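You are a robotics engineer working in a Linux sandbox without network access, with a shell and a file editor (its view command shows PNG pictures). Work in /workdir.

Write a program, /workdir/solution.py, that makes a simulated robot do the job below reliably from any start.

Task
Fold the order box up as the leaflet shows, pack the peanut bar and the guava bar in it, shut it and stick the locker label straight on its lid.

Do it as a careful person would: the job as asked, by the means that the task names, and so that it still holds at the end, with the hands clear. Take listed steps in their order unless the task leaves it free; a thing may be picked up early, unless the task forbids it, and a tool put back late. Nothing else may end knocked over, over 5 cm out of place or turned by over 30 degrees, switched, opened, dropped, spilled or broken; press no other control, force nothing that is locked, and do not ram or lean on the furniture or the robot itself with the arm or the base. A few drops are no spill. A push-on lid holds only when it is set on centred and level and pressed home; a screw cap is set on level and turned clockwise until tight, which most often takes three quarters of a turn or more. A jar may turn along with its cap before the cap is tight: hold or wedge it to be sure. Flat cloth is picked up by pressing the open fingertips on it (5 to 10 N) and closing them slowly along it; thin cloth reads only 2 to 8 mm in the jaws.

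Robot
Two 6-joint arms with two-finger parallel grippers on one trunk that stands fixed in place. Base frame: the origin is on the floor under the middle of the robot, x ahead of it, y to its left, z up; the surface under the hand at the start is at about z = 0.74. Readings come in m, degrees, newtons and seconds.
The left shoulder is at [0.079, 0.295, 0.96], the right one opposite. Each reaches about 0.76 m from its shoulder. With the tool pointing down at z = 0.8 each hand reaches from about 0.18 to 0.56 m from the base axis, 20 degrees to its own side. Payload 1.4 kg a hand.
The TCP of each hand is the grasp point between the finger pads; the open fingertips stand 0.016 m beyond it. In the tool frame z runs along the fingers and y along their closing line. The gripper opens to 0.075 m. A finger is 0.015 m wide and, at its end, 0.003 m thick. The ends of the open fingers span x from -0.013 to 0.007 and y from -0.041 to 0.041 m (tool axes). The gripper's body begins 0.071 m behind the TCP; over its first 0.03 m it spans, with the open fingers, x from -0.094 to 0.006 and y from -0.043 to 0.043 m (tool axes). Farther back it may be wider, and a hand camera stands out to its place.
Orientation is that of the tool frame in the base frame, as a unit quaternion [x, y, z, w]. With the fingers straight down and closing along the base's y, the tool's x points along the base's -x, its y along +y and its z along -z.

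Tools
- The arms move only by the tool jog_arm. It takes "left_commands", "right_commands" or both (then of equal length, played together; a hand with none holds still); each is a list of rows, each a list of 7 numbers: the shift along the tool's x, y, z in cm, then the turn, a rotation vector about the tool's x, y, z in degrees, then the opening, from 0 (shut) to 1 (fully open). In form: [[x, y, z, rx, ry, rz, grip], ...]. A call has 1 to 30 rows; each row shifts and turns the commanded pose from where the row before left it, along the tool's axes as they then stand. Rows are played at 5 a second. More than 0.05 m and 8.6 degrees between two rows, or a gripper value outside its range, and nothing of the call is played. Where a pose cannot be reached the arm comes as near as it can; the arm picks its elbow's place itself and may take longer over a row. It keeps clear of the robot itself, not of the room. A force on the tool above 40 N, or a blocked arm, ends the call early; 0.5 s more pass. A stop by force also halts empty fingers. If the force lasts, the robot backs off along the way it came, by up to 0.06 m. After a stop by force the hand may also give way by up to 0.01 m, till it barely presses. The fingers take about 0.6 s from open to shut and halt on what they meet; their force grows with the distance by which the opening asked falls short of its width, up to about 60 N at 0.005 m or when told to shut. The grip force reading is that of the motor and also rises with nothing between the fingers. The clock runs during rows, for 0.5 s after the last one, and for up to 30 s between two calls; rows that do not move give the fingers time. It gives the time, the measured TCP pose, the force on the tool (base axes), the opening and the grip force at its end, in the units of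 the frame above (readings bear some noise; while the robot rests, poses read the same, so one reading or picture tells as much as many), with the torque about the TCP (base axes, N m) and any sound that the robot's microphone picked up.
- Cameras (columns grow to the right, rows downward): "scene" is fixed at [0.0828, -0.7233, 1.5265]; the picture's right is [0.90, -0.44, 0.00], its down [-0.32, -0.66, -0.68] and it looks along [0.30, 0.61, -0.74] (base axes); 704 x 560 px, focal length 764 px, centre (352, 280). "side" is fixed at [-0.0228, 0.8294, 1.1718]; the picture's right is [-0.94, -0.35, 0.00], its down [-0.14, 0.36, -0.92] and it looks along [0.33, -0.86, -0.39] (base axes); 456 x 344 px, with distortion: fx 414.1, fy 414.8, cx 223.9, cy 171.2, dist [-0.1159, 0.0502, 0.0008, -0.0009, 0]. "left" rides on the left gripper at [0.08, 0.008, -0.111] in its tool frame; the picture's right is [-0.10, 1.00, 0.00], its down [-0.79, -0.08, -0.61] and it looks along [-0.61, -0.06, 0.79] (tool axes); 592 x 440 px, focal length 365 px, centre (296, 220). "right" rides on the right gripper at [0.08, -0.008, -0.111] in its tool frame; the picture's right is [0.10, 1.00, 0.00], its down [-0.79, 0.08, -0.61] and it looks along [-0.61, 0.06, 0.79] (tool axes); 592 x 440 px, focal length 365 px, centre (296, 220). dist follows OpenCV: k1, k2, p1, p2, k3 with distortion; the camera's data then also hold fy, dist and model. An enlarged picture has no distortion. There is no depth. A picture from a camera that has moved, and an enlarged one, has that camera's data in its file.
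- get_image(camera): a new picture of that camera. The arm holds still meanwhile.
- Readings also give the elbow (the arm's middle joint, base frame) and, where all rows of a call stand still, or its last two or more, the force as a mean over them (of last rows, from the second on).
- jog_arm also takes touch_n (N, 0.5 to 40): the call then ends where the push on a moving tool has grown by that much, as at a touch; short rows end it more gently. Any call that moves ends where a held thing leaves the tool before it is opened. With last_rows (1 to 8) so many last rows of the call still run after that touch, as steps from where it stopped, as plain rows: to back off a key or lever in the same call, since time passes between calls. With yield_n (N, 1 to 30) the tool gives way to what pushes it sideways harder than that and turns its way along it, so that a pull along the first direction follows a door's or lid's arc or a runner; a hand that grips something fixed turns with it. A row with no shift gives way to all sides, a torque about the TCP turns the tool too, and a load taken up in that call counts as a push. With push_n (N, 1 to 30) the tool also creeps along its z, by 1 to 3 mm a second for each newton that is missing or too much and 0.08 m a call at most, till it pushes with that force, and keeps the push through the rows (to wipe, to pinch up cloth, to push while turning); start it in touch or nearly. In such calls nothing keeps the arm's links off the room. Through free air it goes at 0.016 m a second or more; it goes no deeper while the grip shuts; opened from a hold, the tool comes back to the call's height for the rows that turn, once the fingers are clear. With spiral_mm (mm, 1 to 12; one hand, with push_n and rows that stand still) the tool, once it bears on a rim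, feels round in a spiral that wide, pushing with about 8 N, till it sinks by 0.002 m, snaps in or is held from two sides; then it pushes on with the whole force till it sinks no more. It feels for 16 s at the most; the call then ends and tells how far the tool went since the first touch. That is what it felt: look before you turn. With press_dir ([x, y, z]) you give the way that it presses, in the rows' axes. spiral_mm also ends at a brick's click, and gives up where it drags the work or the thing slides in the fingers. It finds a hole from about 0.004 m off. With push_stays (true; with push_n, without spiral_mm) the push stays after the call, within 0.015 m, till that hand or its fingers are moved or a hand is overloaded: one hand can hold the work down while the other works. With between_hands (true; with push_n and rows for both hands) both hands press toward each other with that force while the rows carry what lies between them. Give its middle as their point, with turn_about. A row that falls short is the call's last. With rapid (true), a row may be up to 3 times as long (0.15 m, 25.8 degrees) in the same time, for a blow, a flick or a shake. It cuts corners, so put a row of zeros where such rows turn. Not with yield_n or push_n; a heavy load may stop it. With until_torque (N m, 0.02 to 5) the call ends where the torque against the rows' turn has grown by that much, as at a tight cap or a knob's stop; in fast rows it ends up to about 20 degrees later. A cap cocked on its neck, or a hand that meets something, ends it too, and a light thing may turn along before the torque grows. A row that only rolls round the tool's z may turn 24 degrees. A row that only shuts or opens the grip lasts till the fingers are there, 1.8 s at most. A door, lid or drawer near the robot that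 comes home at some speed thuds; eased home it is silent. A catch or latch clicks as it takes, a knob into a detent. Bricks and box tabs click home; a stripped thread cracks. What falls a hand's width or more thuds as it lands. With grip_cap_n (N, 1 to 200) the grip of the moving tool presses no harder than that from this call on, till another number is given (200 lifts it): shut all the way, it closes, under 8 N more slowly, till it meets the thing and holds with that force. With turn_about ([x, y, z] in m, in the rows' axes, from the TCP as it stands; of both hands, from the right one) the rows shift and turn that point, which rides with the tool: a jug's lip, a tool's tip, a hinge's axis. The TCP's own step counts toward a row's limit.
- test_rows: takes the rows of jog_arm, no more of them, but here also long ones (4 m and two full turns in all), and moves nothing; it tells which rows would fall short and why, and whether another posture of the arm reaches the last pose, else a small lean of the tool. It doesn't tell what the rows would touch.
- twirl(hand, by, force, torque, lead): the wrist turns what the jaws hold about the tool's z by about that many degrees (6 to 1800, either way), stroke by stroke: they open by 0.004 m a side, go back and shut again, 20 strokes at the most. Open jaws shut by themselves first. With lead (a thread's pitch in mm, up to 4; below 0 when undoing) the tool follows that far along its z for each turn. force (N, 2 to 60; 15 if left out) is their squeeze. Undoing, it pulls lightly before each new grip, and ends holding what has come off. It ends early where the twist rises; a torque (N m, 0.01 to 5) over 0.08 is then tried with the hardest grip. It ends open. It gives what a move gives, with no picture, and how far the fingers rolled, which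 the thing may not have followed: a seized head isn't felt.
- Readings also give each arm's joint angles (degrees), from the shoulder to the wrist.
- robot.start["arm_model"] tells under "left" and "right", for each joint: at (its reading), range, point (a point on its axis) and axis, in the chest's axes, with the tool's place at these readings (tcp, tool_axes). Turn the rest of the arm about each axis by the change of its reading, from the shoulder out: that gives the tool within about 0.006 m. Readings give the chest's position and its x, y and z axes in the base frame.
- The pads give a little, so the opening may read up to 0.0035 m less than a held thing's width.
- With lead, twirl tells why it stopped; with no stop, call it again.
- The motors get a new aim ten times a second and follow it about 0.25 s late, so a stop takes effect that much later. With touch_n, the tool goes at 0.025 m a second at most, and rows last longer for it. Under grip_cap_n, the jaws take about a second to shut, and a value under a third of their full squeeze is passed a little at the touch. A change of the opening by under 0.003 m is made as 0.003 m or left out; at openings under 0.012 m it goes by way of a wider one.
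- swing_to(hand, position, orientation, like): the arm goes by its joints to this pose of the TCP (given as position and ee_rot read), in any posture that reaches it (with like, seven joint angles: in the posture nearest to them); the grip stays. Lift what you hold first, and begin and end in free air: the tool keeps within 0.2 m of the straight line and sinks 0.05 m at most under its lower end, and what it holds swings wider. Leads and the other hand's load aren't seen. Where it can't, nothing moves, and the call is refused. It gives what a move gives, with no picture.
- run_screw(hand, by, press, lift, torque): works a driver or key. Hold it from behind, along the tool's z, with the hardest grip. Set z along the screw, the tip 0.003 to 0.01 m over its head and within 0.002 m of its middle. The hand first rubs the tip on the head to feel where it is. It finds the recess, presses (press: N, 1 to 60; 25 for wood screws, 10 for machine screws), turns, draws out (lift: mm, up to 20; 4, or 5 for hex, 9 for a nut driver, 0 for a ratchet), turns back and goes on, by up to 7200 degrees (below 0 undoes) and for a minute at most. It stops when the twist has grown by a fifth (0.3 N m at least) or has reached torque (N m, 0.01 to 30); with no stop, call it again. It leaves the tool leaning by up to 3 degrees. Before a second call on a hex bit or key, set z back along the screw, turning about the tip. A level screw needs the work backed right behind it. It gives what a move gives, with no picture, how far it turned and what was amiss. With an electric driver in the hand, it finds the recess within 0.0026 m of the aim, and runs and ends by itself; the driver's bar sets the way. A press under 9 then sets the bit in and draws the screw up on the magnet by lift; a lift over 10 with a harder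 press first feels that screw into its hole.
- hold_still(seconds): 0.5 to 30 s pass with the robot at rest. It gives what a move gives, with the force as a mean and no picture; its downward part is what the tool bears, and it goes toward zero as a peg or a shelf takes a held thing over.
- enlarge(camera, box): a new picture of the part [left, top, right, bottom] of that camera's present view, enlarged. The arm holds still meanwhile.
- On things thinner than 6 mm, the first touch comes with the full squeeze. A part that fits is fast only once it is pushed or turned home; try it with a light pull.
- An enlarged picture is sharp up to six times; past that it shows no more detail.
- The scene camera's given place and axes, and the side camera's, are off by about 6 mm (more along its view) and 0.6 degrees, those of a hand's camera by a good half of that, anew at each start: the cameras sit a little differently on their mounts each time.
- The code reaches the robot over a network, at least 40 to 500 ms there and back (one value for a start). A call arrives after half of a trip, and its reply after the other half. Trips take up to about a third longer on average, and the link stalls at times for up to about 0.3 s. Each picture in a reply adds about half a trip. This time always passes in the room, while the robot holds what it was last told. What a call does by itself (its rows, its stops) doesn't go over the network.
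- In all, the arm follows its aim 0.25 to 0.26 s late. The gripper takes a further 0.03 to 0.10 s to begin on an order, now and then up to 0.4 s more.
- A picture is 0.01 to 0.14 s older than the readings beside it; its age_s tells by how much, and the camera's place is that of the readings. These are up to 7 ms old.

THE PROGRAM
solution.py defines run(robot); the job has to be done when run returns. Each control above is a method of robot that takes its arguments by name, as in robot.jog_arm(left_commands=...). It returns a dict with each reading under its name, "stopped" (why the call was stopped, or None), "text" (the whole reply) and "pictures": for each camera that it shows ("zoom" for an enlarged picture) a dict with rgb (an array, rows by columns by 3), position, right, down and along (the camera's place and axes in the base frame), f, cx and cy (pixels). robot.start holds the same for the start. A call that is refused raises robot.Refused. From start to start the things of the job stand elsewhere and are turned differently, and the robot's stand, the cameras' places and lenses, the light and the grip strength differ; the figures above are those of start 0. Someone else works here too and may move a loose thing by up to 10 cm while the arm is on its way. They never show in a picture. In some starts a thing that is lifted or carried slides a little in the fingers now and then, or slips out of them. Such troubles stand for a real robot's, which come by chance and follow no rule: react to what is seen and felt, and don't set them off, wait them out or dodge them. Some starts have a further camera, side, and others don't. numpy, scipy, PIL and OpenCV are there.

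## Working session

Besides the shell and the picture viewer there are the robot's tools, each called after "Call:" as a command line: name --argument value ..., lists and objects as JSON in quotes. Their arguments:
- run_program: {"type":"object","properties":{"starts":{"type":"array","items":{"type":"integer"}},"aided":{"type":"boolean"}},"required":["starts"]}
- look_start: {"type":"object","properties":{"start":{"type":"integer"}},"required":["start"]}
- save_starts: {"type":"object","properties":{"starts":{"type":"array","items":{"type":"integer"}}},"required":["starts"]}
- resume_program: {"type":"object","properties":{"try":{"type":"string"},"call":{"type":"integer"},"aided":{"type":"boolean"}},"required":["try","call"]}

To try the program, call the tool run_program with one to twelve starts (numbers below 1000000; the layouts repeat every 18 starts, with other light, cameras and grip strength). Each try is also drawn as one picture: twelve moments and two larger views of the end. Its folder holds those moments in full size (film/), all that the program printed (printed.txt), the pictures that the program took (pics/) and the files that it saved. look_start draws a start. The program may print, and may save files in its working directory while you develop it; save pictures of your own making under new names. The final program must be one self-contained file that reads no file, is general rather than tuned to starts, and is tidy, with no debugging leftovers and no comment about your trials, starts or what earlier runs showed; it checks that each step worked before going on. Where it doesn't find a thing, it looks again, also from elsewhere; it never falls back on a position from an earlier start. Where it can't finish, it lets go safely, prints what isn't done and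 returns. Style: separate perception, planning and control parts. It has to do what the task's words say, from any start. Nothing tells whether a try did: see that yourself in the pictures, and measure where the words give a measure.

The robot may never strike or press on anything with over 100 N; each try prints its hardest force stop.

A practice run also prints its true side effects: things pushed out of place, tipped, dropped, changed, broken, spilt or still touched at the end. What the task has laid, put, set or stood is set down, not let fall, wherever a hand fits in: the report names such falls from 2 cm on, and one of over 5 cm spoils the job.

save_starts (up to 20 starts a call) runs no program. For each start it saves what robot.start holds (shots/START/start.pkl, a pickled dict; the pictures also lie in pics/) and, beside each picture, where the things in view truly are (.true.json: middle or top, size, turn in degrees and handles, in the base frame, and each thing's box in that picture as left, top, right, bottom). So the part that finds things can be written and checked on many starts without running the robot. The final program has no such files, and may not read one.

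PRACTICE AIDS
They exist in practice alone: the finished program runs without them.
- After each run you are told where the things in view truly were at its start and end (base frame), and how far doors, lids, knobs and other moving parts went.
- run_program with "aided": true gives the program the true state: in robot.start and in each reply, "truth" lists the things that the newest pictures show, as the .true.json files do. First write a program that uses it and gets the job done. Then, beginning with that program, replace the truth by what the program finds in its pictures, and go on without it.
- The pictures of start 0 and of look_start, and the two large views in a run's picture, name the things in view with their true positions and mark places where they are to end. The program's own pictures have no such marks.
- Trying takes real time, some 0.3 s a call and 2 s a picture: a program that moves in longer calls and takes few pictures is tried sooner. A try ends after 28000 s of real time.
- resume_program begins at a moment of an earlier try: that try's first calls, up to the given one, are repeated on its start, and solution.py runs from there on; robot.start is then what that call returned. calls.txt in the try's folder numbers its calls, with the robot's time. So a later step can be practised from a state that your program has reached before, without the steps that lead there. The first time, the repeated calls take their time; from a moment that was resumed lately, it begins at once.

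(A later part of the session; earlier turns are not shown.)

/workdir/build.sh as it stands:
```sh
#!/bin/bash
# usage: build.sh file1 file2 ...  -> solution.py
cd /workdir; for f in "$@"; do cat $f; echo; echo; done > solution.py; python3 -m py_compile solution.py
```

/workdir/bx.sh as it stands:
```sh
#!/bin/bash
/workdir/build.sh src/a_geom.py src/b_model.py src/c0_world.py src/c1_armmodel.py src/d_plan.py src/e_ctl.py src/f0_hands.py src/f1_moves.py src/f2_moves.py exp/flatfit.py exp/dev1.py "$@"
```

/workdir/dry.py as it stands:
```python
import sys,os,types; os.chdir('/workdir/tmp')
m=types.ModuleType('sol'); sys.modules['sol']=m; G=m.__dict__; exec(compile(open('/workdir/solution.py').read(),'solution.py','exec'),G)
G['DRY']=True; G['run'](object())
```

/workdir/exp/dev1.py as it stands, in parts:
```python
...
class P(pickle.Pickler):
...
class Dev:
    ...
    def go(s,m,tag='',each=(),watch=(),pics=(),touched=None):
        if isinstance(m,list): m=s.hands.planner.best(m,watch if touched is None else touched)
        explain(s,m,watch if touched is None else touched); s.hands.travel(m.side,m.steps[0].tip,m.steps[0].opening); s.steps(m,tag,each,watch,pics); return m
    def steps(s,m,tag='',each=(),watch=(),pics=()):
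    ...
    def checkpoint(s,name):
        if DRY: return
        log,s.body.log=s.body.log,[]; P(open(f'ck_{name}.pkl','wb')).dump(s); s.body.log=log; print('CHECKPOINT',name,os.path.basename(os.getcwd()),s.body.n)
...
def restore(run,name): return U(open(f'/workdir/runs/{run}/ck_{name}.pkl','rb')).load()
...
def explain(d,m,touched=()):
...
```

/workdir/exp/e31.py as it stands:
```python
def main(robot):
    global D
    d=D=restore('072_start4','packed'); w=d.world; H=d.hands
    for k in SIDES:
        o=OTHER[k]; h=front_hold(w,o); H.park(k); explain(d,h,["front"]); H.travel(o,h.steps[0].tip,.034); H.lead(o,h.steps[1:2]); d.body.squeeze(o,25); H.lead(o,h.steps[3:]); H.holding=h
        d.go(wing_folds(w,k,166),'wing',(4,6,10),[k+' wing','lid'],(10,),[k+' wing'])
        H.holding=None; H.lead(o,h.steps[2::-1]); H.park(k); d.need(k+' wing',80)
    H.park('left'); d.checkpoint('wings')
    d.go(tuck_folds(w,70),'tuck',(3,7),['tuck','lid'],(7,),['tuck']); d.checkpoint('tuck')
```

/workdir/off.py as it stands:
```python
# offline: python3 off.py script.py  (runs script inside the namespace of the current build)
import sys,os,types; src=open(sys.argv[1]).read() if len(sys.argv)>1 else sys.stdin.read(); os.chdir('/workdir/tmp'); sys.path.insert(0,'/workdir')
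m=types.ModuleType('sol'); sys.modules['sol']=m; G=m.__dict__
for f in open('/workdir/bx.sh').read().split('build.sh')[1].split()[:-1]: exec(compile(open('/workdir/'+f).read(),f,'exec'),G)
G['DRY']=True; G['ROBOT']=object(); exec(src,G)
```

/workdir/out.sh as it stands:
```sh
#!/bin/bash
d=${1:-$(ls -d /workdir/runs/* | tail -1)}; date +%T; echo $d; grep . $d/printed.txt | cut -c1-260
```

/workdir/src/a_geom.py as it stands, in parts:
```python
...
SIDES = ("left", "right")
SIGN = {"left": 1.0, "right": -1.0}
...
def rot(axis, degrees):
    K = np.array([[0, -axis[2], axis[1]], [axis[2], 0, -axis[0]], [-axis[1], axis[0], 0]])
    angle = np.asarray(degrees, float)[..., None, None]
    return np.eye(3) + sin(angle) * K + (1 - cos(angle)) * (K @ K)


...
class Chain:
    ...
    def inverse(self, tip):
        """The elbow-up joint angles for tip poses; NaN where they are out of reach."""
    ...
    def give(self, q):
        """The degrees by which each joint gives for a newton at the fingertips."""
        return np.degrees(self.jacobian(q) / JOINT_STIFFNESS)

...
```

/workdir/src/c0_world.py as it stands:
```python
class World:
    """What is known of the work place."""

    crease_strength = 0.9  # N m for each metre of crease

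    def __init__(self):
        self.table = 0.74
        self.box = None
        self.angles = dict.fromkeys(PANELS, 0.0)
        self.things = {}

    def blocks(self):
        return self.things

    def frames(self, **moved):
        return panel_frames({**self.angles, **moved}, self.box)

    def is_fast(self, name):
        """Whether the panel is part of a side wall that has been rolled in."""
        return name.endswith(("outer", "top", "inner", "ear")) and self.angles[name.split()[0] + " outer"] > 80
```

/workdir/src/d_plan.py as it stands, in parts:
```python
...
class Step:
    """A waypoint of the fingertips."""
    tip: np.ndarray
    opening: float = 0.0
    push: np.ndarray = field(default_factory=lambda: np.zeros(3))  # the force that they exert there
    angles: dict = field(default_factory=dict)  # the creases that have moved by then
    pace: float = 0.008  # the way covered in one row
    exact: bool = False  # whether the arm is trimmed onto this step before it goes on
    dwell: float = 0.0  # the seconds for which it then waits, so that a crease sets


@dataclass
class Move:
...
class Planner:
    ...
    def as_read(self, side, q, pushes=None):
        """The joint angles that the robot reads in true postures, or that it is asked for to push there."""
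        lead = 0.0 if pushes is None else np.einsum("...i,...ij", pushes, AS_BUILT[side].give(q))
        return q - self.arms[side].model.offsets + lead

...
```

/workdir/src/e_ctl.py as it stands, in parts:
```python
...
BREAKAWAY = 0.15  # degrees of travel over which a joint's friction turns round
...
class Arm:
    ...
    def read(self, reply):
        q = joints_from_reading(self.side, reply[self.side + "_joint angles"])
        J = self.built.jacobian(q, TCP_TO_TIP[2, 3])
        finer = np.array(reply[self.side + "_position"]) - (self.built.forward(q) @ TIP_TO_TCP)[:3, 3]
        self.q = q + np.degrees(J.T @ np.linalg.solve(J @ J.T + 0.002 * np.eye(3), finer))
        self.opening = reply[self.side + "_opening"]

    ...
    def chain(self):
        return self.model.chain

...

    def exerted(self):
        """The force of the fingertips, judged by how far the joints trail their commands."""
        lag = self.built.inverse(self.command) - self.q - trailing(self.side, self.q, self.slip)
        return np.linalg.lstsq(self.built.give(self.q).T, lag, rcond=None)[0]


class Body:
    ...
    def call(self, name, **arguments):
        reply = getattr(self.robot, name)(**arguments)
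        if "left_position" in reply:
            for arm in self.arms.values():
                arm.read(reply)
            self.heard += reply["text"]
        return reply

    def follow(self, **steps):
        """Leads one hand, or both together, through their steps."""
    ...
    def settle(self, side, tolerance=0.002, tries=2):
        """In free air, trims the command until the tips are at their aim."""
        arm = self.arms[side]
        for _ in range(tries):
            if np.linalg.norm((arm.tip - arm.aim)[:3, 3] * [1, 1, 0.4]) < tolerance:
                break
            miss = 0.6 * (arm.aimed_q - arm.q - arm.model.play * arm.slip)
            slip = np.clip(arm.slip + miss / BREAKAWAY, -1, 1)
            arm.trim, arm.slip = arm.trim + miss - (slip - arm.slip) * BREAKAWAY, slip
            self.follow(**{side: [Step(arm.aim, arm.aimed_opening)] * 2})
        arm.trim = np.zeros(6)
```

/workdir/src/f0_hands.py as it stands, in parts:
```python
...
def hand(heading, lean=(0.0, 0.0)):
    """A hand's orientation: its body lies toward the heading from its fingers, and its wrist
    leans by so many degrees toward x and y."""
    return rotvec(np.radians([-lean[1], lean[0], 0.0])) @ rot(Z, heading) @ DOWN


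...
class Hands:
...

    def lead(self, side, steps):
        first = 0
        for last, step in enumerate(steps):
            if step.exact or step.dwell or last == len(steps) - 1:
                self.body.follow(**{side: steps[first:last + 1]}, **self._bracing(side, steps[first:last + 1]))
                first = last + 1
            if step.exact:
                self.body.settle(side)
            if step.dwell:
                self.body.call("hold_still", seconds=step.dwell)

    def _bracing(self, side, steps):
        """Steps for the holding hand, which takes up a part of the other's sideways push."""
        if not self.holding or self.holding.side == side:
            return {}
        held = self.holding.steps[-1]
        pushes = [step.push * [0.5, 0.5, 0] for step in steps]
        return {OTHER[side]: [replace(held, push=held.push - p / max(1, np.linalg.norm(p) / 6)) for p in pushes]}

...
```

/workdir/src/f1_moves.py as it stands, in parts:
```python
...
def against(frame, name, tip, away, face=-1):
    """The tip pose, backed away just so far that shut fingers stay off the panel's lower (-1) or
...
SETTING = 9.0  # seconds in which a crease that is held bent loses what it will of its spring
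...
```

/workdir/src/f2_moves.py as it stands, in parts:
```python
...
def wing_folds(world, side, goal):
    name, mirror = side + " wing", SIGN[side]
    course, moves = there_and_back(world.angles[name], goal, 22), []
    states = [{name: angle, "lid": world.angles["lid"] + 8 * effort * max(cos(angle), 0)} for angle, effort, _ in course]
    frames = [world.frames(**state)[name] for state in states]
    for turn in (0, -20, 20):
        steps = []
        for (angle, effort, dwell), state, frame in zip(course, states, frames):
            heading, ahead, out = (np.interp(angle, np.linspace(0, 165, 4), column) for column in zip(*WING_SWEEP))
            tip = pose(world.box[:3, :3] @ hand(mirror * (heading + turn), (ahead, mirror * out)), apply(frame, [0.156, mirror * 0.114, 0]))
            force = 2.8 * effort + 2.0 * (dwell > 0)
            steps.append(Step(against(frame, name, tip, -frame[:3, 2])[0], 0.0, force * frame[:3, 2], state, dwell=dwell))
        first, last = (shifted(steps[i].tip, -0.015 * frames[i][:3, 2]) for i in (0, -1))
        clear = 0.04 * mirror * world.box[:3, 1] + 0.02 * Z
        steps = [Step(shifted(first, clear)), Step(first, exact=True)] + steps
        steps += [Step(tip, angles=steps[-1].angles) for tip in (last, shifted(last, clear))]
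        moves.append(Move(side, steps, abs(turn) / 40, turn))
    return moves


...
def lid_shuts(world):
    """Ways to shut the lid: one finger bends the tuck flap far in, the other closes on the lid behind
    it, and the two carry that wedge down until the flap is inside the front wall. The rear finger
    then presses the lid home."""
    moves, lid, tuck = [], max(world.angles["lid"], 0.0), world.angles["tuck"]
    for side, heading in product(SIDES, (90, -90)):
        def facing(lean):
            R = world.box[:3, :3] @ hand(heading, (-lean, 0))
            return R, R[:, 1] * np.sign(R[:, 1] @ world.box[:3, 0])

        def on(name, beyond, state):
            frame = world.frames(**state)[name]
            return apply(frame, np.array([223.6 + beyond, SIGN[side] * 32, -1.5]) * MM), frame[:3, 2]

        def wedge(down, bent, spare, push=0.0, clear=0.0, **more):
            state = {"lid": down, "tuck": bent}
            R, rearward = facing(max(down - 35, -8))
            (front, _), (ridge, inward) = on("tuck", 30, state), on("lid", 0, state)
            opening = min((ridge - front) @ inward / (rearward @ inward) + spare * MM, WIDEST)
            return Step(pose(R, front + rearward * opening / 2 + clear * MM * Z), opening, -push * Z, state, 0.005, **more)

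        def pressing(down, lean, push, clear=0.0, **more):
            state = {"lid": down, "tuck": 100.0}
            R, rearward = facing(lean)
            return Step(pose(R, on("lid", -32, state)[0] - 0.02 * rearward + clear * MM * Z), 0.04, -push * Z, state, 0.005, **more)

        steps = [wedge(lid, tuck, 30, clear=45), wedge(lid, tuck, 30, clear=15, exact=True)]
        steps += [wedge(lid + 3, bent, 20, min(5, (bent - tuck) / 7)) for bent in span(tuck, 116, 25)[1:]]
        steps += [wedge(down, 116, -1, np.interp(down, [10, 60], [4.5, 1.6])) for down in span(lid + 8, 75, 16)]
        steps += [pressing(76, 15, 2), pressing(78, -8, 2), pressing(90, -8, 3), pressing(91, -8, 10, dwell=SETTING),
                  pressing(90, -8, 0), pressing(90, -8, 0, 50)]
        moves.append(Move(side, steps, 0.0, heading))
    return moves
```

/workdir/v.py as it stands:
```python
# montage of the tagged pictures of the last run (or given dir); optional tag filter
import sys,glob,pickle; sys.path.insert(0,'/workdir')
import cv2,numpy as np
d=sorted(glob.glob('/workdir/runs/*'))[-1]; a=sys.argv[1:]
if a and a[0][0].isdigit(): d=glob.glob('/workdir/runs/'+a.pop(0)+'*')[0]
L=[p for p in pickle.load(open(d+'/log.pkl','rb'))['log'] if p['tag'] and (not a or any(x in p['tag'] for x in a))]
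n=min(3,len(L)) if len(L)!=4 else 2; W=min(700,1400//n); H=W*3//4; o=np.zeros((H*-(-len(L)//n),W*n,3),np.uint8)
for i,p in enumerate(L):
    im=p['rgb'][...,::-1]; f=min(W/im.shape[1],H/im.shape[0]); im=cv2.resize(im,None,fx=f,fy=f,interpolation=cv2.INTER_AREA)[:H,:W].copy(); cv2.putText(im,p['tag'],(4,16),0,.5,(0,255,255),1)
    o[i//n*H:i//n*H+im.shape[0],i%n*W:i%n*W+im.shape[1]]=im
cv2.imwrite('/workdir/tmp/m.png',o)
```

Call:
resume_program --try "072_start4" --call 251 --aided true

```text
start 4: the program ran to its end; ended at 794 s after 34 calls; force stops 0; side effects: none; picture: runs/073_start4/film.png
truly, at the start (base frame, m): order box middle [0.365, 0.065, 0.741], turned -96.0 degrees; peanut bar middle [0.58, 0.353, 0.748], turned 123.0 degrees; order box inside top [0.369, 0.064, 0.743], turned -96.0 degrees; guava bar middle [0.319, 0.309, 0.748], turned 105.0 degrees; locker label middle [0.524, -0.265, 0.815], turned -123.0 degrees; order box right front ear middle [0.269, -0.04, 0.741], turned to -0.0 degrees (shut 90.0, open 0.0); order box right outer wall middle [0.352, -0.057, 0.741], turned to -0.0 degrees (shut 90.0, open 0.0); order box right wall top middle [0.348, -0.089, 0.741], turned to 0.0 degrees (shut 90.0, open 0.0); order box right inner wall middle [0.345, -0.121, 0.741], turned to 0.0 degrees (shut 90.0, open 0.0); order box front wall middle [0.281, 0.074, 0.741], turned to 0.0 degrees (shut 90.0, open 0.0); order box left front ear middle [0.294, 0.188, 0.741], turned to -0.0 degrees (shut 90.0, open 0.0); order box left inner wall middle [0.386, 0.25, 0.741], turned to 0.0 degrees (shut 90.0, open 0.0); order box left wall top middle [0.382, 0.219, 0.741], turned to 0.0 degrees (shut 90.0, open 0.0);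 order box left outer wall middle [0.379, 0.186, 0.741], turned to -0.0 degrees (shut 90.0, open 0.0); order box right back ear middle [0.436, -0.059, 0.741], turned to 0.0 degrees (shut 90.0, open 0.0); order box back wall middle [0.45, 0.055, 0.741], turned to -0.0 degrees (shut 90.0, open 0.0)
truly, at the end (base frame, m): order box middle [0.351, 0.035, 0.741], turned -89.0 degrees; peanut bar middle [0.359, 0.007, 0.751], turned 92.0 degrees; guava bar middle [0.355, 0.07, 0.751], turned 92.0 degrees; locker label middle [0.524, -0.265, 0.815], turned -123.0 degrees; order box left wall top middle [0.349, 0.125, 0.799], turned to 93.3 degrees (shut 90.0, open 0.0); order box front wall middle [0.294, 0.034, 0.77], turned to 90.4 degrees (shut 90.0, open 0.0); order box left lid wing middle [0.381, 0.113, 0.854], turned to 102.8 degrees (shut 90.0, open 0.0); order box left inner wall middle [0.349, 0.122, 0.771], turned to 86.0 degrees (shut 90.0, open 0.0); order box left outer wall middle [0.349, 0.129, 0.771], turned to 89.5 degrees (shut 90.0, open 0.0); order box lid middle [0.404, 0.036, 0.854], turned to 1.6 degrees (shut 90.0, open 0.0); order box back wall middle [0.407, 0.037, 0.771], turned to 91.0 degrees (shut 90.0, open 0.0); order box tuck flap middle [0.4, 0.036, 0.935], turned to 0.0 degrees (shut 90.0, open 0.0); order box right wall top middle [0.353, -0.055, 0.799], turned to 90.8 degrees (shut 90.0, open 0.0); order box right outer wall middle [0.353, -0.058, 0.771], turned to 89.5 degrees (shut 90.0, open 0.0); order box right lid wing middle [0.389, -0.059, 0.855], turned to 52.3 degrees (shut 90.0, open 0.0); label feeder middle [0.575, -0.298, 0.777], turned -123.0 degrees
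truly, parts that move: order box right front ear turns from 90 (shut) to 0 (open) degrees: -0 at the start, -0 to -0 on the way, -0 at the end; order box right outer wall turns from 90 (shut) to 0 (open) degrees: -0 at the start, -0 to 89.5 on the way, 89.5 at the end; order box right wall top turns from 90 (shut) to 0 (open) degrees: 0 at the start, 0 to 90.8 on the way, 90.8 at the end; order box right inner wall turns from 90 (shut) to 0 (open) degrees: 0 at the start, 0 to 88.5 on the way, 88.5 at the end; order box front wall turns from 90 (shut) to 0 (open) degrees: 0 at the start, 0 to 91.3 on the way, 90.4 at the end; order box left front ear turns from 90 (shut) to 0 (open) degrees: -0 at the start, -0 to -0 on the way, -0 at the end; order box left inner wall turns from 90 (shut) to 0 (open) degrees: 0 at the start, 0 to 86 on the way, 86 at the end; order box left wall top turns from 90 (shut) to 0 (open) degrees: 0 at the start, 0 to 93.3 on the way, 93.3 at the end
```

```bash
cd /workdir && ./out.sh && python3 v.py
```

```text
08:57:42
/workdir/runs/073_start4
right None 0.00 {} margin 45
left 0 0.08 {'lid': (9, 10)} margin 22
259 719s wing4 box 353,34,1.5 TILT1 front=91 back=91 lid=9 tuck=1 lw=24 lt=93 li=86 | l 39,112,102 e-0,1,4 w[-0.4 -4.8 -2.3]
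260 721s wing6 box 353,34,1.5 front=90 back=91 lid=2 tuck=1 lw=87 lt=93 li=86 | l 23,89,103 e-4,-3,3 w[ 2. -4.2 -2.4]
263 733s wing10 box 353,34,1.2 front=90 back=87 lid=-6 tuck=1 lw=172 lt=93 li=86 | l 61,51,115 e17,-0,15 w[ 2.4 -0.7 -1. ]
265 737s wing15 box 353,34,1.2 front=90 back=89 lid=-2 tuck=1 lw=103 lt=93 li=86 | l 27,143,120 e2,1,-0 w[-0.3 0.1 0.1]
left None 0.00 {} margin 30
right 0 0.07 {'lid': (9, 10)} margin 21
276 768s wing4 box 352,33,1.2 front=90 back=91 lid=7 lw=103 lt=93 li=86 rw=25 | r 41,-112,103 e-0,-1,4 w[-1. 4.4 -2.2]
277 770s wing6 box 352,33,1.2 front=90 back=91 lid=6 lw=103 lt=93 li=86 rw=69 | r 35,-94,106 e7,-2,5 w[-0.3 4.6 -2.1]
280 782s wing10 box 357,40,5.3 front=90 back=90 lid=1 lw=103 lt=93 li=86 rw=90 | r 72,-86,117 e36,-22,17 w[-0.8 4.1 -0.1]
282 786s wing15 box 351,35,1.3 front=90 back=91 lid=2 lw=103 lt=93 li=86 rw=52 | r 30,-145,122 e2,-0,1 w[-0.4 0.1 -0.1]
EXC Failure('right wing at 52.3') [('main', 1525), ('need', 1465)]
```

View /workdir/tmp/m.png

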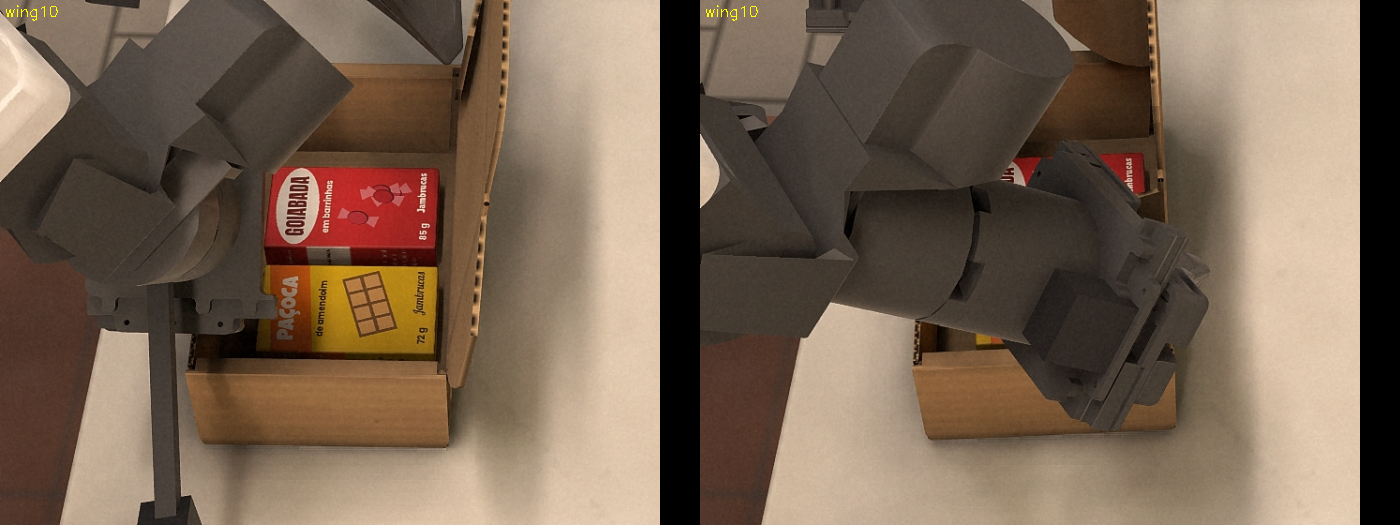

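```bash
cd /workdir && python3 - <<'E'
import re
s=open('src/d_plan.py').read()
s=s.replace("    dwell: float = 0.0  # the seconds for which it then waits, so that a crease sets\n","    dwell: float = 0.0  # the seconds for which it then waits, so that a crease sets\n    tracked: bool = False  # whether what the load takes from this step is made up in the next\n")
open('src/d_plan.py','w').write(s)
s=open('src/e_ctl.py').read()
s=s.replace('''    def exerted(self):''','''    def make_up(self, share, most=4.0):
        """Trims the command by a share of what the joints lack, up to so many newtons' worth."""
        miss = share * (self.aimed_q - self.q - self.model.play * self.slip)
        slip = np.clip(self.slip + miss / BREAKAWAY, -1, 1)
        trim, self.slip = self.trim + miss - (slip - self.slip) * BREAKAWAY, slip
        force = np.linalg.lstsq(self.built.give(self.q).T, trim, rcond=None)[0]
        self.trim = trim / max(1.0, np.linalg.norm(force) / most)

    def exerted(self):''')
s=s.replace('''            miss = 0.6 * (arm.aimed_q - arm.q - arm.model.play * arm.slip)
            slip = np.clip(arm.slip + miss / BREAKAWAY, -1, 1)
            arm.trim, arm.slip = arm.trim + miss - (slip - arm.slip) * BREAKAWAY, slip
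''','''            arm.make_up(0.6)
''')
open('src/e_ctl.py','w').write(s)
s=open('src/f0_hands.py').read()
a=s.index("    def lead("); b=s.index("    def _bracing")
s=s[:a]+'''    def lead(self, side, steps):
        arm, first = self.arms[side], 0
        for last, step in enumerate(steps):
            if step.exact or step.dwell or step.tracked or last == len(steps) - 1:
                stretch, first = steps[first:last + 1], last + 1
                arm.trim = arm.trim * stretch[0].tracked
                for part in [stretch] + [[step, step]] * bool(step.tracked and step.dwell):
                    self.body.follow(**{side: part}, **self._bracing(side, part))
                    if step.tracked:
                        arm.make_up(0.7)
            if step.exact:
                self.body.settle(side)
            if step.dwell:
                self.body.call("hold_still", seconds=step.dwell)

'''+s[b:]
open('src/f0_hands.py','w').write(s)
s=open('src/f2_moves.py').read()
s=s.replace('''            force = 2.8 * effort + 2.0 * (dwell > 0)
            steps.append(Step(against(frame, name, tip, -frame[:3, 2])[0], 0.0, force * frame[:3, 2], state, dwell=dwell))''','''            steps.append(Step(against(frame, name, tip, -frame[:3, 2])[0], 0.0, 2.8 * effort * frame[:3, 2], state,
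                              dwell=dwell, tracked=effort == 1))''').replace("[0.156, mirror * 0.114, 0]","[0.158, mirror * 0.117, 0]")
open('src/f2_moves.py','w').write(s)
E
sed -i "s/d.go(wing_folds(w,k,166),'wing',(4,6,10),\[k+' wing','lid'\],(10,)/d.go(wing_folds(w,k,168),'wing',(3,4,5,6,7,8,9,10) if k=='right' else (6,10),[k+' wing','lid'],()/" exp/e31.py; ./bx.sh exp/e31.py && python3 dry.py
```

```text
right None 0.00 {} margin 45
left 0 0.11 {'lid': (8, 10)} margin 21
left None 0.00 {} margin 30
right 0 0.11 {'lid': (8, 10)} margin 21
left (-1, 30, 0) 0.25 {} margin 15
```

Call:
resume_program --try "072_start4" --call 251 --aided true

```text
start 4: the program ran to its end; ended at 837 s after 52 calls; force stops 0; side effects: none; picture: runs/074_start4/film.png
truly, at the start (base frame, m): order box middle [0.365, 0.065, 0.741], turned -96.0 degrees; peanut bar middle [0.58, 0.353, 0.748], turned 123.0 degrees; order box inside top [0.369, 0.064, 0.743], turned -96.0 degrees; guava bar middle [0.319, 0.309, 0.748], turned 105.0 degrees; locker label middle [0.524, -0.265, 0.815], turned -123.0 degrees; order box right front ear middle [0.269, -0.04, 0.741], turned to -0.0 degrees (shut 90.0, open 0.0); order box right outer wall middle [0.352, -0.057, 0.741], turned to -0.0 degrees (shut 90.0, open 0.0); order box right wall top middle [0.348, -0.089, 0.741], turned to 0.0 degrees (shut 90.0, open 0.0); order box right inner wall middle [0.345, -0.121, 0.741], turned to 0.0 degrees (shut 90.0, open 0.0); order box front wall middle [0.281, 0.074, 0.741], turned to 0.0 degrees (shut 90.0, open 0.0); order box left front ear middle [0.294, 0.188, 0.741], turned to -0.0 degrees (shut 90.0, open 0.0); order box left inner wall middle [0.386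, 0.25, 0.741], turned to 0.0 degrees (shut 90.0, open 0.0); order box left wall top middle [0.382, 0.219, 0.741], turned to 0.0 degrees (shut 90.0, open 0.0); order box left outer wall middle [0.379, 0.186, 0.741], turned to -0.0 degrees (shut 90.0, open 0.0); order box right back ear middle [0.436, -0.059, 0.741], turned to 0.0 degrees (shut 90.0, open 0.0); order box back wall middle [0.45, 0.055, 0.741], turned to -0.0 degrees (shut 90.0, open 0.0)
truly, at the end (base frame, m): order box middle [0.36, 0.034, 0.741], turned -89.0 degrees; peanut bar middle [0.366, 0.005, 0.751], turned 91.0 degrees; guava bar middle [0.362, 0.068, 0.751], turned 91.0 degrees; locker label middle [0.524, -0.265, 0.815], turned -123.0 degrees; order box tuck flap middle [0.397, 0.034, 0.929], turned to 36.0 degrees (shut 90.0, open 0.0); order box left lid wing middle [0.391, 0.114, 0.855], turned to 94.6 degrees (shut 90.0, open 0.0); order box lid middle [0.414, 0.035, 0.854], turned to 1.2 degrees (shut 90.0, open 0.0); order box right lid wing middle [0.394, -0.045, 0.855], turned to 97.4 degrees (shut 90.0, open 0.0); order box left wall top middle [0.358, 0.124, 0.799], turned to 93.3 degrees (shut 90.0, open 0.0); order box left inner wall middle [0.358, 0.12, 0.771], turned to 86.0 degrees (shut 90.0, open 0.0); order box left outer wall middle [0.358, 0.127, 0.771], turned to 89.5 degrees (shut 90.0, open 0.0); order box left front ear middle [0.326, 0.123, 0.769], turned to 89.5 degrees (shut 90.0, open 0.0); order box front wall middle [0.303, 0.033, 0.77], turned to 90.1 degrees (shut 90.0, open 0.0); order box back wall middle [0.416, 0.035, 0.771], turned to 90.5 degrees (shut 90.0, open 0.0); order box right wall top middle [0.361, -0.057, 0.799], turned to 90.8 degrees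 (shut 90.0, open 0.0); order box right inner wall middle [0.361, -0.053, 0.771], turned to 88.5 degrees (shut 90.0, open 0.0)
truly, parts that move: order box right front ear turns from 90 (shut) to 0 (open) degrees: -0 at the start, -0 to -0 on the way, -0 at the end; order box right outer wall turns from 90 (shut) to 0 (open) degrees: -0 at the start, -0 to 89.5 on the way, 89.5 at the end; order box right wall top turns from 90 (shut) to 0 (open) degrees: 0 at the start, 0 to 90.8 on the way, 90.8 at the end; order box right inner wall turns from 90 (shut) to 0 (open) degrees: 0 at the start, 0 to 88.5 on the way, 88.5 at the end; order box front wall turns from 90 (shut) to 0 (open) degrees: 0 at the start, 0 to 91.3 on the way, 90.1 at the end; order box left front ear turns from 90 (shut) to 0 (open) degrees: -0 at the start, -0 to 89.5 on the way, 89.5 at the end; order box left inner wall turns from 90 (shut) to 0 (open) degrees: 0 at the start, 0 to 86 on the way, 86 at the end; order box left wall top turns from 90 (shut) to 0 (open) degrees: 0 at the start, 0 to 93.3 on the way, 93.3 at the end
```

```bash
cd /workdir && ./out.sh && python3 v.py
```

```text
09:02:29
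/workdir/runs/074_start4
right None 0.00 {} margin 45
left 0 0.11 {'lid': (8, 10)} margin 21
261 721s wing6 box 354,34,0.9 front=90 back=91 lid=2 tuck=1 lw=87 lt=93 li=86 | l 19,89,103 e-3,-4,2 w[ 3.2 -4.6 -1.7]
267 737s wing10 box 354,34,0.9 front=90 back=88 lid=-4 tuck=1 lw=159 lt=93 li=86 | l 48,50,104 e4,2,2 w[ 3.3 -1.5 -0.3]
268 741s wing15 box 354,34,0.9 front=90 back=89 lid=-2 tuck=1 lw=95 lt=93 li=86 | l 23,142,122 e2,1,-1 w[-0.1 0.3 0.3]
left None 0.00 {} margin 30
right 0 0.10 {'lid': (8, 10)} margin 20
280 772s wing3 box 353,34,0.8 front=90 back=91 lid=8 tuck=1 lw=95 lt=93 li=86 rw=11 | r 46,-117,106 e-4,0,5 w[-0.5 -1.2 1.1]
281 773s wing4 box 353,33,0.8 front=90 back=91 lid=8 lw=95 lt=93 li=86 rw=23 | r 41,-114,105 e3,-1,5 w[-0.3 1.9 -0.2]
282 774s wing5 box 353,33,0.8 front=90 back=91 lid=7 lw=95 lt=93 li=86 rw=46 | r 36,-103,105 e6,0,4 w[ 0.8 2.3 -0.5]
283 776s wing6 box 353,33,0.8 front=90 back=91 lid=7 lw=95 lt=93 li=86 rw=68 | r 33,-95,106 e7,-3,4 w[ 1.9 3.5 -1.4]
284 777s wing7 box 353,33,0.8 front=90 back=90 lw=95 lt=93 li=86 rw=112 | r 17,-70,104 e-8,9,1 w[ 2.6 4.2 -2. ]
285 778s wing8 box 353,33,0.8 front=90 back=90 lid=-2 lw=95 lt=93 li=86 rw=131 | r 28,-60,105 e-1,5,3 w[ 3.9 4. -2.5]
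286 779s wing9 box 353,33,0.8 front=90 back=89 lid=-4 lw=95 lt=93 li=86 rw=141 | r 38,-56,102 e1,-2,-0 w[ 5. 2.1 -2.3]
289 791s wing10 box 353,33,0.8 front=90 back=88 lid=-5 lw=95 lt=93 li=86 rw=163 | r 50,-51,102 e3,-2,-0 w[ 4.6 3.2 -3.6]
290 795s wing15 box 353,33,0.8 front=90 back=89 lid=-2 lw=95 lt=93 li=86 rw=97 | r 26,-143,124 e2,-1,1 w[-0.4 0.2 -0.2]
CHECKPOINT wings 074_start4 294
left (-1, 30, 0) 0.25 {} margin 15
299 819s tuck3 box 353,33,0.8 front=90 back=89 lid=-2 lw=95 lt=93 li=86 rw=97 | l 63,-1,185 e1,-1,-2 w[-0.1 0.2 0.6] o2.3
302 832s tuck7 box 361,33,-0.1 front=90 back=90 lid=7 tuck=64 lw=95 lt=93 li=86 rw=97 | l 27,-0,177 e0,-2,3 w[ 0.2 0.3 -2.5] o2.3
303 837s tuck11 box 360,34,1.0 front=90 back=90 lid=1 tuck=36 lw=95 lt=93 li=86 rw=97 | l 2,33,228 e-0,1,-1 w[0.1 0.5 0.1] o39.8
CHECKPOINT tuck 074_start4 303
```

```bash
cd /workdir && cat > exp/e32.py <<'E'
def main(robot):
    global D
    d=D=restore('074_start4','tuck'); w=d.world; H=d.hands
    d.go(lid_shuts(w),'shut',True,['tuck','lid'],(5,8,11,-1),['tuck','lid']); d.checkpoint('shut')
E
./bx.sh exp/e32.py && python3 dry.py; python3 off.py <<'E'
d=D=restore('074_start4','tuck'); w=d.world; H=d.hands; P=H.planner
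for m in lid_shuts(w): explain(d,m,['tuck','lid'])
print(len(m.steps))
E
```

```text
EXC Failure('no arm reaches there') [('main', 1533), ('go', 1459), ('best', 510), ('ranked', 494)]
left 90 0.00 {'front': (2, 11)} margin -25
left -90 0.00 {'front': (2, 11)} margin -90
right 90 0.00 {'front': (2, 11)} margin -90
right -90 0.00 {'front': (2, 11)} margin -90
18
```

```bash
cd /workdir && python3 off.py <<'E'
d=D=restore('074_start4','tuck'); w=d.world; H=d.hands; P=H.planner
for m in lid_shuts(w)[:2]:
    q=d.arms[m.side].chain.inverse(np.array([s.tip for s in m.steps])); print(np.round(P.as_read(m.side,q)).astype(int)[[0,1,2,5,6,8,10,11,13,15]])
print(d.arms['left'].model.values,d.arms['right'].model.values)
E
```

```text
[[ -26   39  -39   97   -5 -119]
 [ -26   38  -29   88   -5 -119]
 [ -27   34  -17   81   -5 -120]
 [ -27   35  -12   74   -5 -120]
 [ -28   31   -6   72   -5 -122]
 [ -33   20   17   53   -1 -127]
 [ -46    6   48   16   18 -136]
 [ -53   10   60   -6   30 -139]
 [ -34   25   21   51   -6 -127]
 [ -34   26   23   47   -6 -127]]
[[                 -36 -9223372036854775808 -9223372036854775808 -9223372036854775808                   -6                   51]
 [                 -36                   58                  -65                  104                   -6                   51]
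 [                 -37                   48                  -41                   90                   -7                   50]
 [                 -37                   47                  -33                   82                   -7                   50]
 [                 -38                   43                  -25                   78                   -7                   49]
 [                 -44                   31                   -1                   59                   -1                   43]
 [                 -56                   20                   30                   25                   21                   33]
 [                 -62                   23                   40                    7                   33                   30]
 [                 -44                   36                    4                   56                   -7                   42]
 [                 -45                   37                    6                   53                   -7                   42]]
[[-0.3194 -0.0308 -0.1811  1.1388  1.596   2.0772]
 [ 0.0002  0.0572  0.1528  0.188   0.0472 -0.    ]
 [-0.2054 -0.1172 -0.0682  0.083   0.06    0.1824]
 [ 7.3759 -1.8354 -0.6504 -0.5578 -0.7392 -0.013 ]
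 [ 1.132  -0.4056 -0.6835 -0.2113 -0.0083 -0.0089]] [[ -0.3529  -0.2739  -0.4524  -4.836    0.6221   2.0683]
 [  0.0001   0.0745   0.1602   0.0331   0.1533   0.    ]
 [ -0.1535  -0.0461  -0.0015   0.1045   0.0183   0.1824]
 [-19.3401  -2.1135   1.6215   0.0083  -0.6991  -0.0141]
 [ -0.0901  -3.5085  -0.969    0.1507  -0.2051   0.0438]]<string>:3: RuntimeWarning: invalid value encountered in cast
```

```bash
cd /workdir && python3 - <<'E'
s=open('src/f2_moves.py').read()
s=s.replace("    for side, heading in product(SIDES, (90, -90)):","    for side, slant in product(SIDES, (15, 25, 35)):")
s=s.replace("R = world.box[:3, :3] @ hand(heading, (-lean, 0))\n            return R, R[:, 1] * np.sign(R[:, 1] @ world.box[:3, 0])","R = world.box[:3, :3] @ rot(Y, -lean) @ hand(-90 * SIGN[side], (0, slant * SIGN[side]))\n            return R, SIGN[side] * R[:, 1]")
s=s.replace("facing(max(down - 35, -8))","facing(max(down - 38, 0))").replace("pressing(78, -8, 2), pressing(90, -8, 3), pressing(91, -8, 10, dwell=SETTING),\n                  pressing(90, -8, 0), pressing(90, -8, 0, 50)]","pressing(78, -6, 2), pressing(90, -6, 3), pressing(91, -6, 10, dwell=SETTING),\n                  pressing(90, -6, 0), pressing(90, -6, 0, 50)]")
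s=s.replace("moves.append(Move(side, steps, 0.0, heading))","moves.append(Move(side, steps, abs(slant - 25) / 30, slant))").replace("clear=45","clear=35")
open('src/f2_moves.py','w').write(s)
E
./bx.sh exp/e32.py && python3 dry.py; python3 off.py <<'E'
d=D=restore('074_start4','tuck'); w=d.world; H=d.hands; P=H.planner
for m in lid_shuts(w): explain(d,m,['tuck','lid'])
print([round(s.opening*1e3) for s in m.steps])
E
```

```text
left 25 1.24 {'front': (1, 11)} margin 16
left 15 0.33 {'front': (2, 11)} margin 7
left 25 0.00 {'front': (1, 11)} margin 16
left 35 0.33 {'front': (0, 11)} margin 12
right 15 0.33 {'front': (2, 11)} margin -90
right 25 0.00 {'front': (1, 11), 'ARM': (-12, 10)} margin 1
right 35 0.33 {'front': (0, 11), 'ARM': (22, 10)} margin 15
[48, 48, 46, 50, 52, 49, 29, 31, 35, 36, 36, 36, 40, 40, 40, 40, 40, 40]
```

Call:
resume_program --try "074_start4" --call 303 --aided true

```text
start 4: the program ran to its end; ended at 880 s after 23 calls; force stops 0; side effects: none; picture: runs/075_start4/film.png
truly, at the start (base frame, m): order box middle [0.365, 0.065, 0.741], turned -96.0 degrees; peanut bar middle [0.58, 0.353, 0.748], turned 123.0 degrees; order box inside top [0.369, 0.064, 0.743], turned -96.0 degrees; guava bar middle [0.319, 0.309, 0.748], turned 105.0 degrees; locker label middle [0.524, -0.265, 0.815], turned -123.0 degrees; order box right front ear middle [0.269, -0.04, 0.741], turned to -0.0 degrees (shut 90.0, open 0.0); order box right outer wall middle [0.352, -0.057, 0.741], turned to -0.0 degrees (shut 90.0, open 0.0); order box right wall top middle [0.348, -0.089, 0.741], turned to 0.0 degrees (shut 90.0, open 0.0); order box right inner wall middle [0.345, -0.121, 0.741], turned to 0.0 degrees (shut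 90.0, open 0.0); order box front wall middle [0.281, 0.074, 0.741], turned to 0.0 degrees (shut 90.0, open 0.0); order box left front ear middle [0.294, 0.188, 0.741], turned to -0.0 degrees (shut 90.0, open 0.0); order box left inner wall middle [0.386, 0.25, 0.741], turned to 0.0 degrees (shut 90.0, open 0.0); order box left wall top middle [0.382, 0.219, 0.741], turned to 0.0 degrees (shut 90.0, open 0.0); order box left outer wall middle [0.379, 0.186, 0.741], turned to -0.0 degrees (shut 90.0, open 0.0); order box right back ear middle [0.436, -0.059, 0.741], turned to 0.0 degrees (shut 90.0, open 0.0); order box back wall middle [0.45, 0.055, 0.741], turned to -0.0 degrees (shut 90.0, open 0.0)
truly, at the end (base frame, m): order box middle [0.253, 0.017, 0.741], turned -64.0 degrees; peanut bar middle [0.276, -0.005, 0.751], turned 117.0 degrees; order box inside top [0.257, 0.019, 0.743], turned -64.0 degrees; guava bar middle [0.248, 0.055, 0.751], turned 114.0 degrees; locker label middle [0.524, -0.265, 0.815], turned -123.0 degrees; order box lid middle [0.28, 0.03, 0.848], turned to 26.9 degrees (shut 90.0, open 0.0); order box left lid wing middle [0.228, 0.094, 0.839], turned to 94.4 degrees (shut 90.0, open 0.0); order box back wall middle [0.304, 0.042, 0.771], turned to 91.3 degrees (shut 90.0, open 0.0); order box tuck flap middle [0.236, 0.009, 0.907], turned to 35.6 degrees (shut 90.0, open 0.0); order box left wall top middle [0.214, 0.099, 0.799], turned to 93.3 degrees (shut 90.0, open 0.0); order box right lid wing middle [0.297, -0.05, 0.839], turned to 97.1 degrees (shut 90.0, open 0.0); order box left inner wall middle [0.216, 0.095, 0.771], turned to 86.0 degrees (shut 90.0, open 0.0); order box left outer wall middle [0.213, 0.102, 0.771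], turned to 89.5 degrees (shut 90.0, open 0.0); order box right wall top middle [0.292, -0.064, 0.799], turned to 90.8 degrees (shut 90.0, open 0.0); order box left front ear middle [0.186, 0.085, 0.769], turned to 89.5 degrees (shut 90.0, open 0.0); order box right inner wall middle [0.291, -0.06, 0.771], turned to 88.5 degrees (shut 90.0, open 0.0)
truly, parts that move: order box right front ear turns from 90 (shut) to 0 (open) degrees: -0 at the start, -0 to -0 on the way, -0 at the end; order box right outer wall turns from 90 (shut) to 0 (open) degrees: -0 at the start, -0 to 89.5 on the way, 89.5 at the end; order box right wall top turns from 90 (shut) to 0 (open) degrees: 0 at the start, 0 to 90.8 on the way, 90.8 at the end; order box right inner wall turns from 90 (shut) to 0 (open) degrees: 0 at the start, 0 to 88.5 on the way, 88.5 at the end; order box front wall turns from 90 (shut) to 0 (open) degrees: 0 at the start, 0 to 91.3 on the way, 90.1 at the end; order box left front ear turns from 90 (shut) to 0 (open) degrees: -0 at the start, -0 to 89.5 on the way, 89.5 at the end; order box left inner wall turns from 90 (shut) to 0 (open) degrees: 0 at the start, 0 to 86 on the way, 86 at the end; order box left wall top turns from 90 (shut) to 0 (open) degrees: 0 at the start, 0 to 93.3 on the way, 93.3 at the end
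```

```bash
cd /workdir && ./out.sh | sed 's/ lt=93 li=86//' && python3 v.py
```

```text
09:08:12
/workdir/runs/075_start4
left 25 1.24 {'front': (1, 11)} margin 16
305 841s shut1 box 360,34,0.9 front=90 back=90 lid=1 tuck=36 lw=95 rw=97 | l 59,33,207 e-1,0,0 w[ 0.3 0.1 -0.3] o46.7
306 843s shut2 box 360,34,0.9 front=90 back=91 lid=11 tuck=40 lw=95 rw=97 | l 44,36,182 e-0,4,-0 w[-0.1 -0.2 -3. ] o46.7
307 845s shut3 box 359,34,0.9 front=90 back=91 lid=16 tuck=44 lw=95 rw=97 | l 39,37,172 e-4,5,-1 w[ 0.2 -0.5 -5.4] o50.6
308 846s shut4 box 359,34,1.3 front=90 back=91 lid=26 tuck=36 lw=95 rw=97 | l 36,38,157 e-8,6,-5 w[ 0.8 -0.4 -4.1] o50.8
310 848s shut5 box 348,35,4.8 front=90 back=91 lid=19 tuck=36 lw=94 rw=97 | l 56,34,141 e-3,7,-12 w[-0.5 0.1 -0.9] o50.6
311 850s shut6 box 335,36,8.9 front=90 back=91 lid=14 tuck=36 lw=94 rw=97 | l 54,33,137 e-2,11,-12 w[-0.6 -0.4 -0.6] o30.4
312 851s shut7 box 323,34,10.8 front=90 back=91 lid=17 tuck=36 lw=94 rw=97 | l 52,31,129 e1,9,-8 w[-0.8 -0.5 -0.9] o30.1
314 854s shut8 box 304,31,13.7 front=90 back=91 lid=16 tuck=36 lw=94 rw=97 | l 60,29,116 e2,8,-4 w[-0.8 -0.7 -1.5] o36.1
315 856s shut9 box 293,29,16.3 front=90 back=91 lid=25 tuck=36 lw=94 rw=97 | l 58,26,105 e1,5,1 w[ 0.3 -1. -3.9] o36.1
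316 858s shut10 box 292,29,16.2 front=90 back=91 lid=39 tuck=36 lw=94 rw=97 | l 55,22,93 e7,0,8 w[ 1.4 -1.3 -5.5] o35.9
318 859s shut11 box 292,29,16.2 front=90 back=91 lid=56 tuck=36 lw=94 rw=97 | l 58,16,84 e16,-5,18 w[-0.5 -1. -5. ] o35.7
319 861s shut12 box 276,25,19.6 front=90 back=91 lid=34 tuck=36 lw=94 rw=97 | l 68,15,79 e14,-3,7 w[-2.5 0.4 -1.3] o38.4
320 863s shut13 box 268,24,22.0 front=90 back=91 lid=28 tuck=36 lw=94 rw=97 | l 70,20,72 e6,3,-4 w[-1.4 0.5 0.9] o38.6
321 864s shut14 box 259,21,24.8 front=90 back=91 lid=30 tuck=36 lw=94 rw=97 | l 76,17,60 e3,2,-0 w[-0.4 -0.2 -3.1] o38.6
323 876s shut15 box 254,19,26.1 front=90 back=91 lid=27 tuck=36? lw=94 rw=97 | l 79,27,43 e-5,13,-17 w[-0.8 1.6 -0.7] o38.6
324 877s shut16 box 254,18,25.8 front=90 back=91 lid=27 tuck=36 lw=94 rw=97 | l 78,27,48 e-5,11,-12 w[-0.4 0.8 6.5] o38.6
326 880s shut17 box 253,18,25.5 front=90 back=91 lid=27 tuck=36 lw=94 rw=97 | l 81,17,111 e1,3,1 w[ 0.1 -0.3 -0.9] o38.6
CHECKPOINT shut 075_start4 326
```

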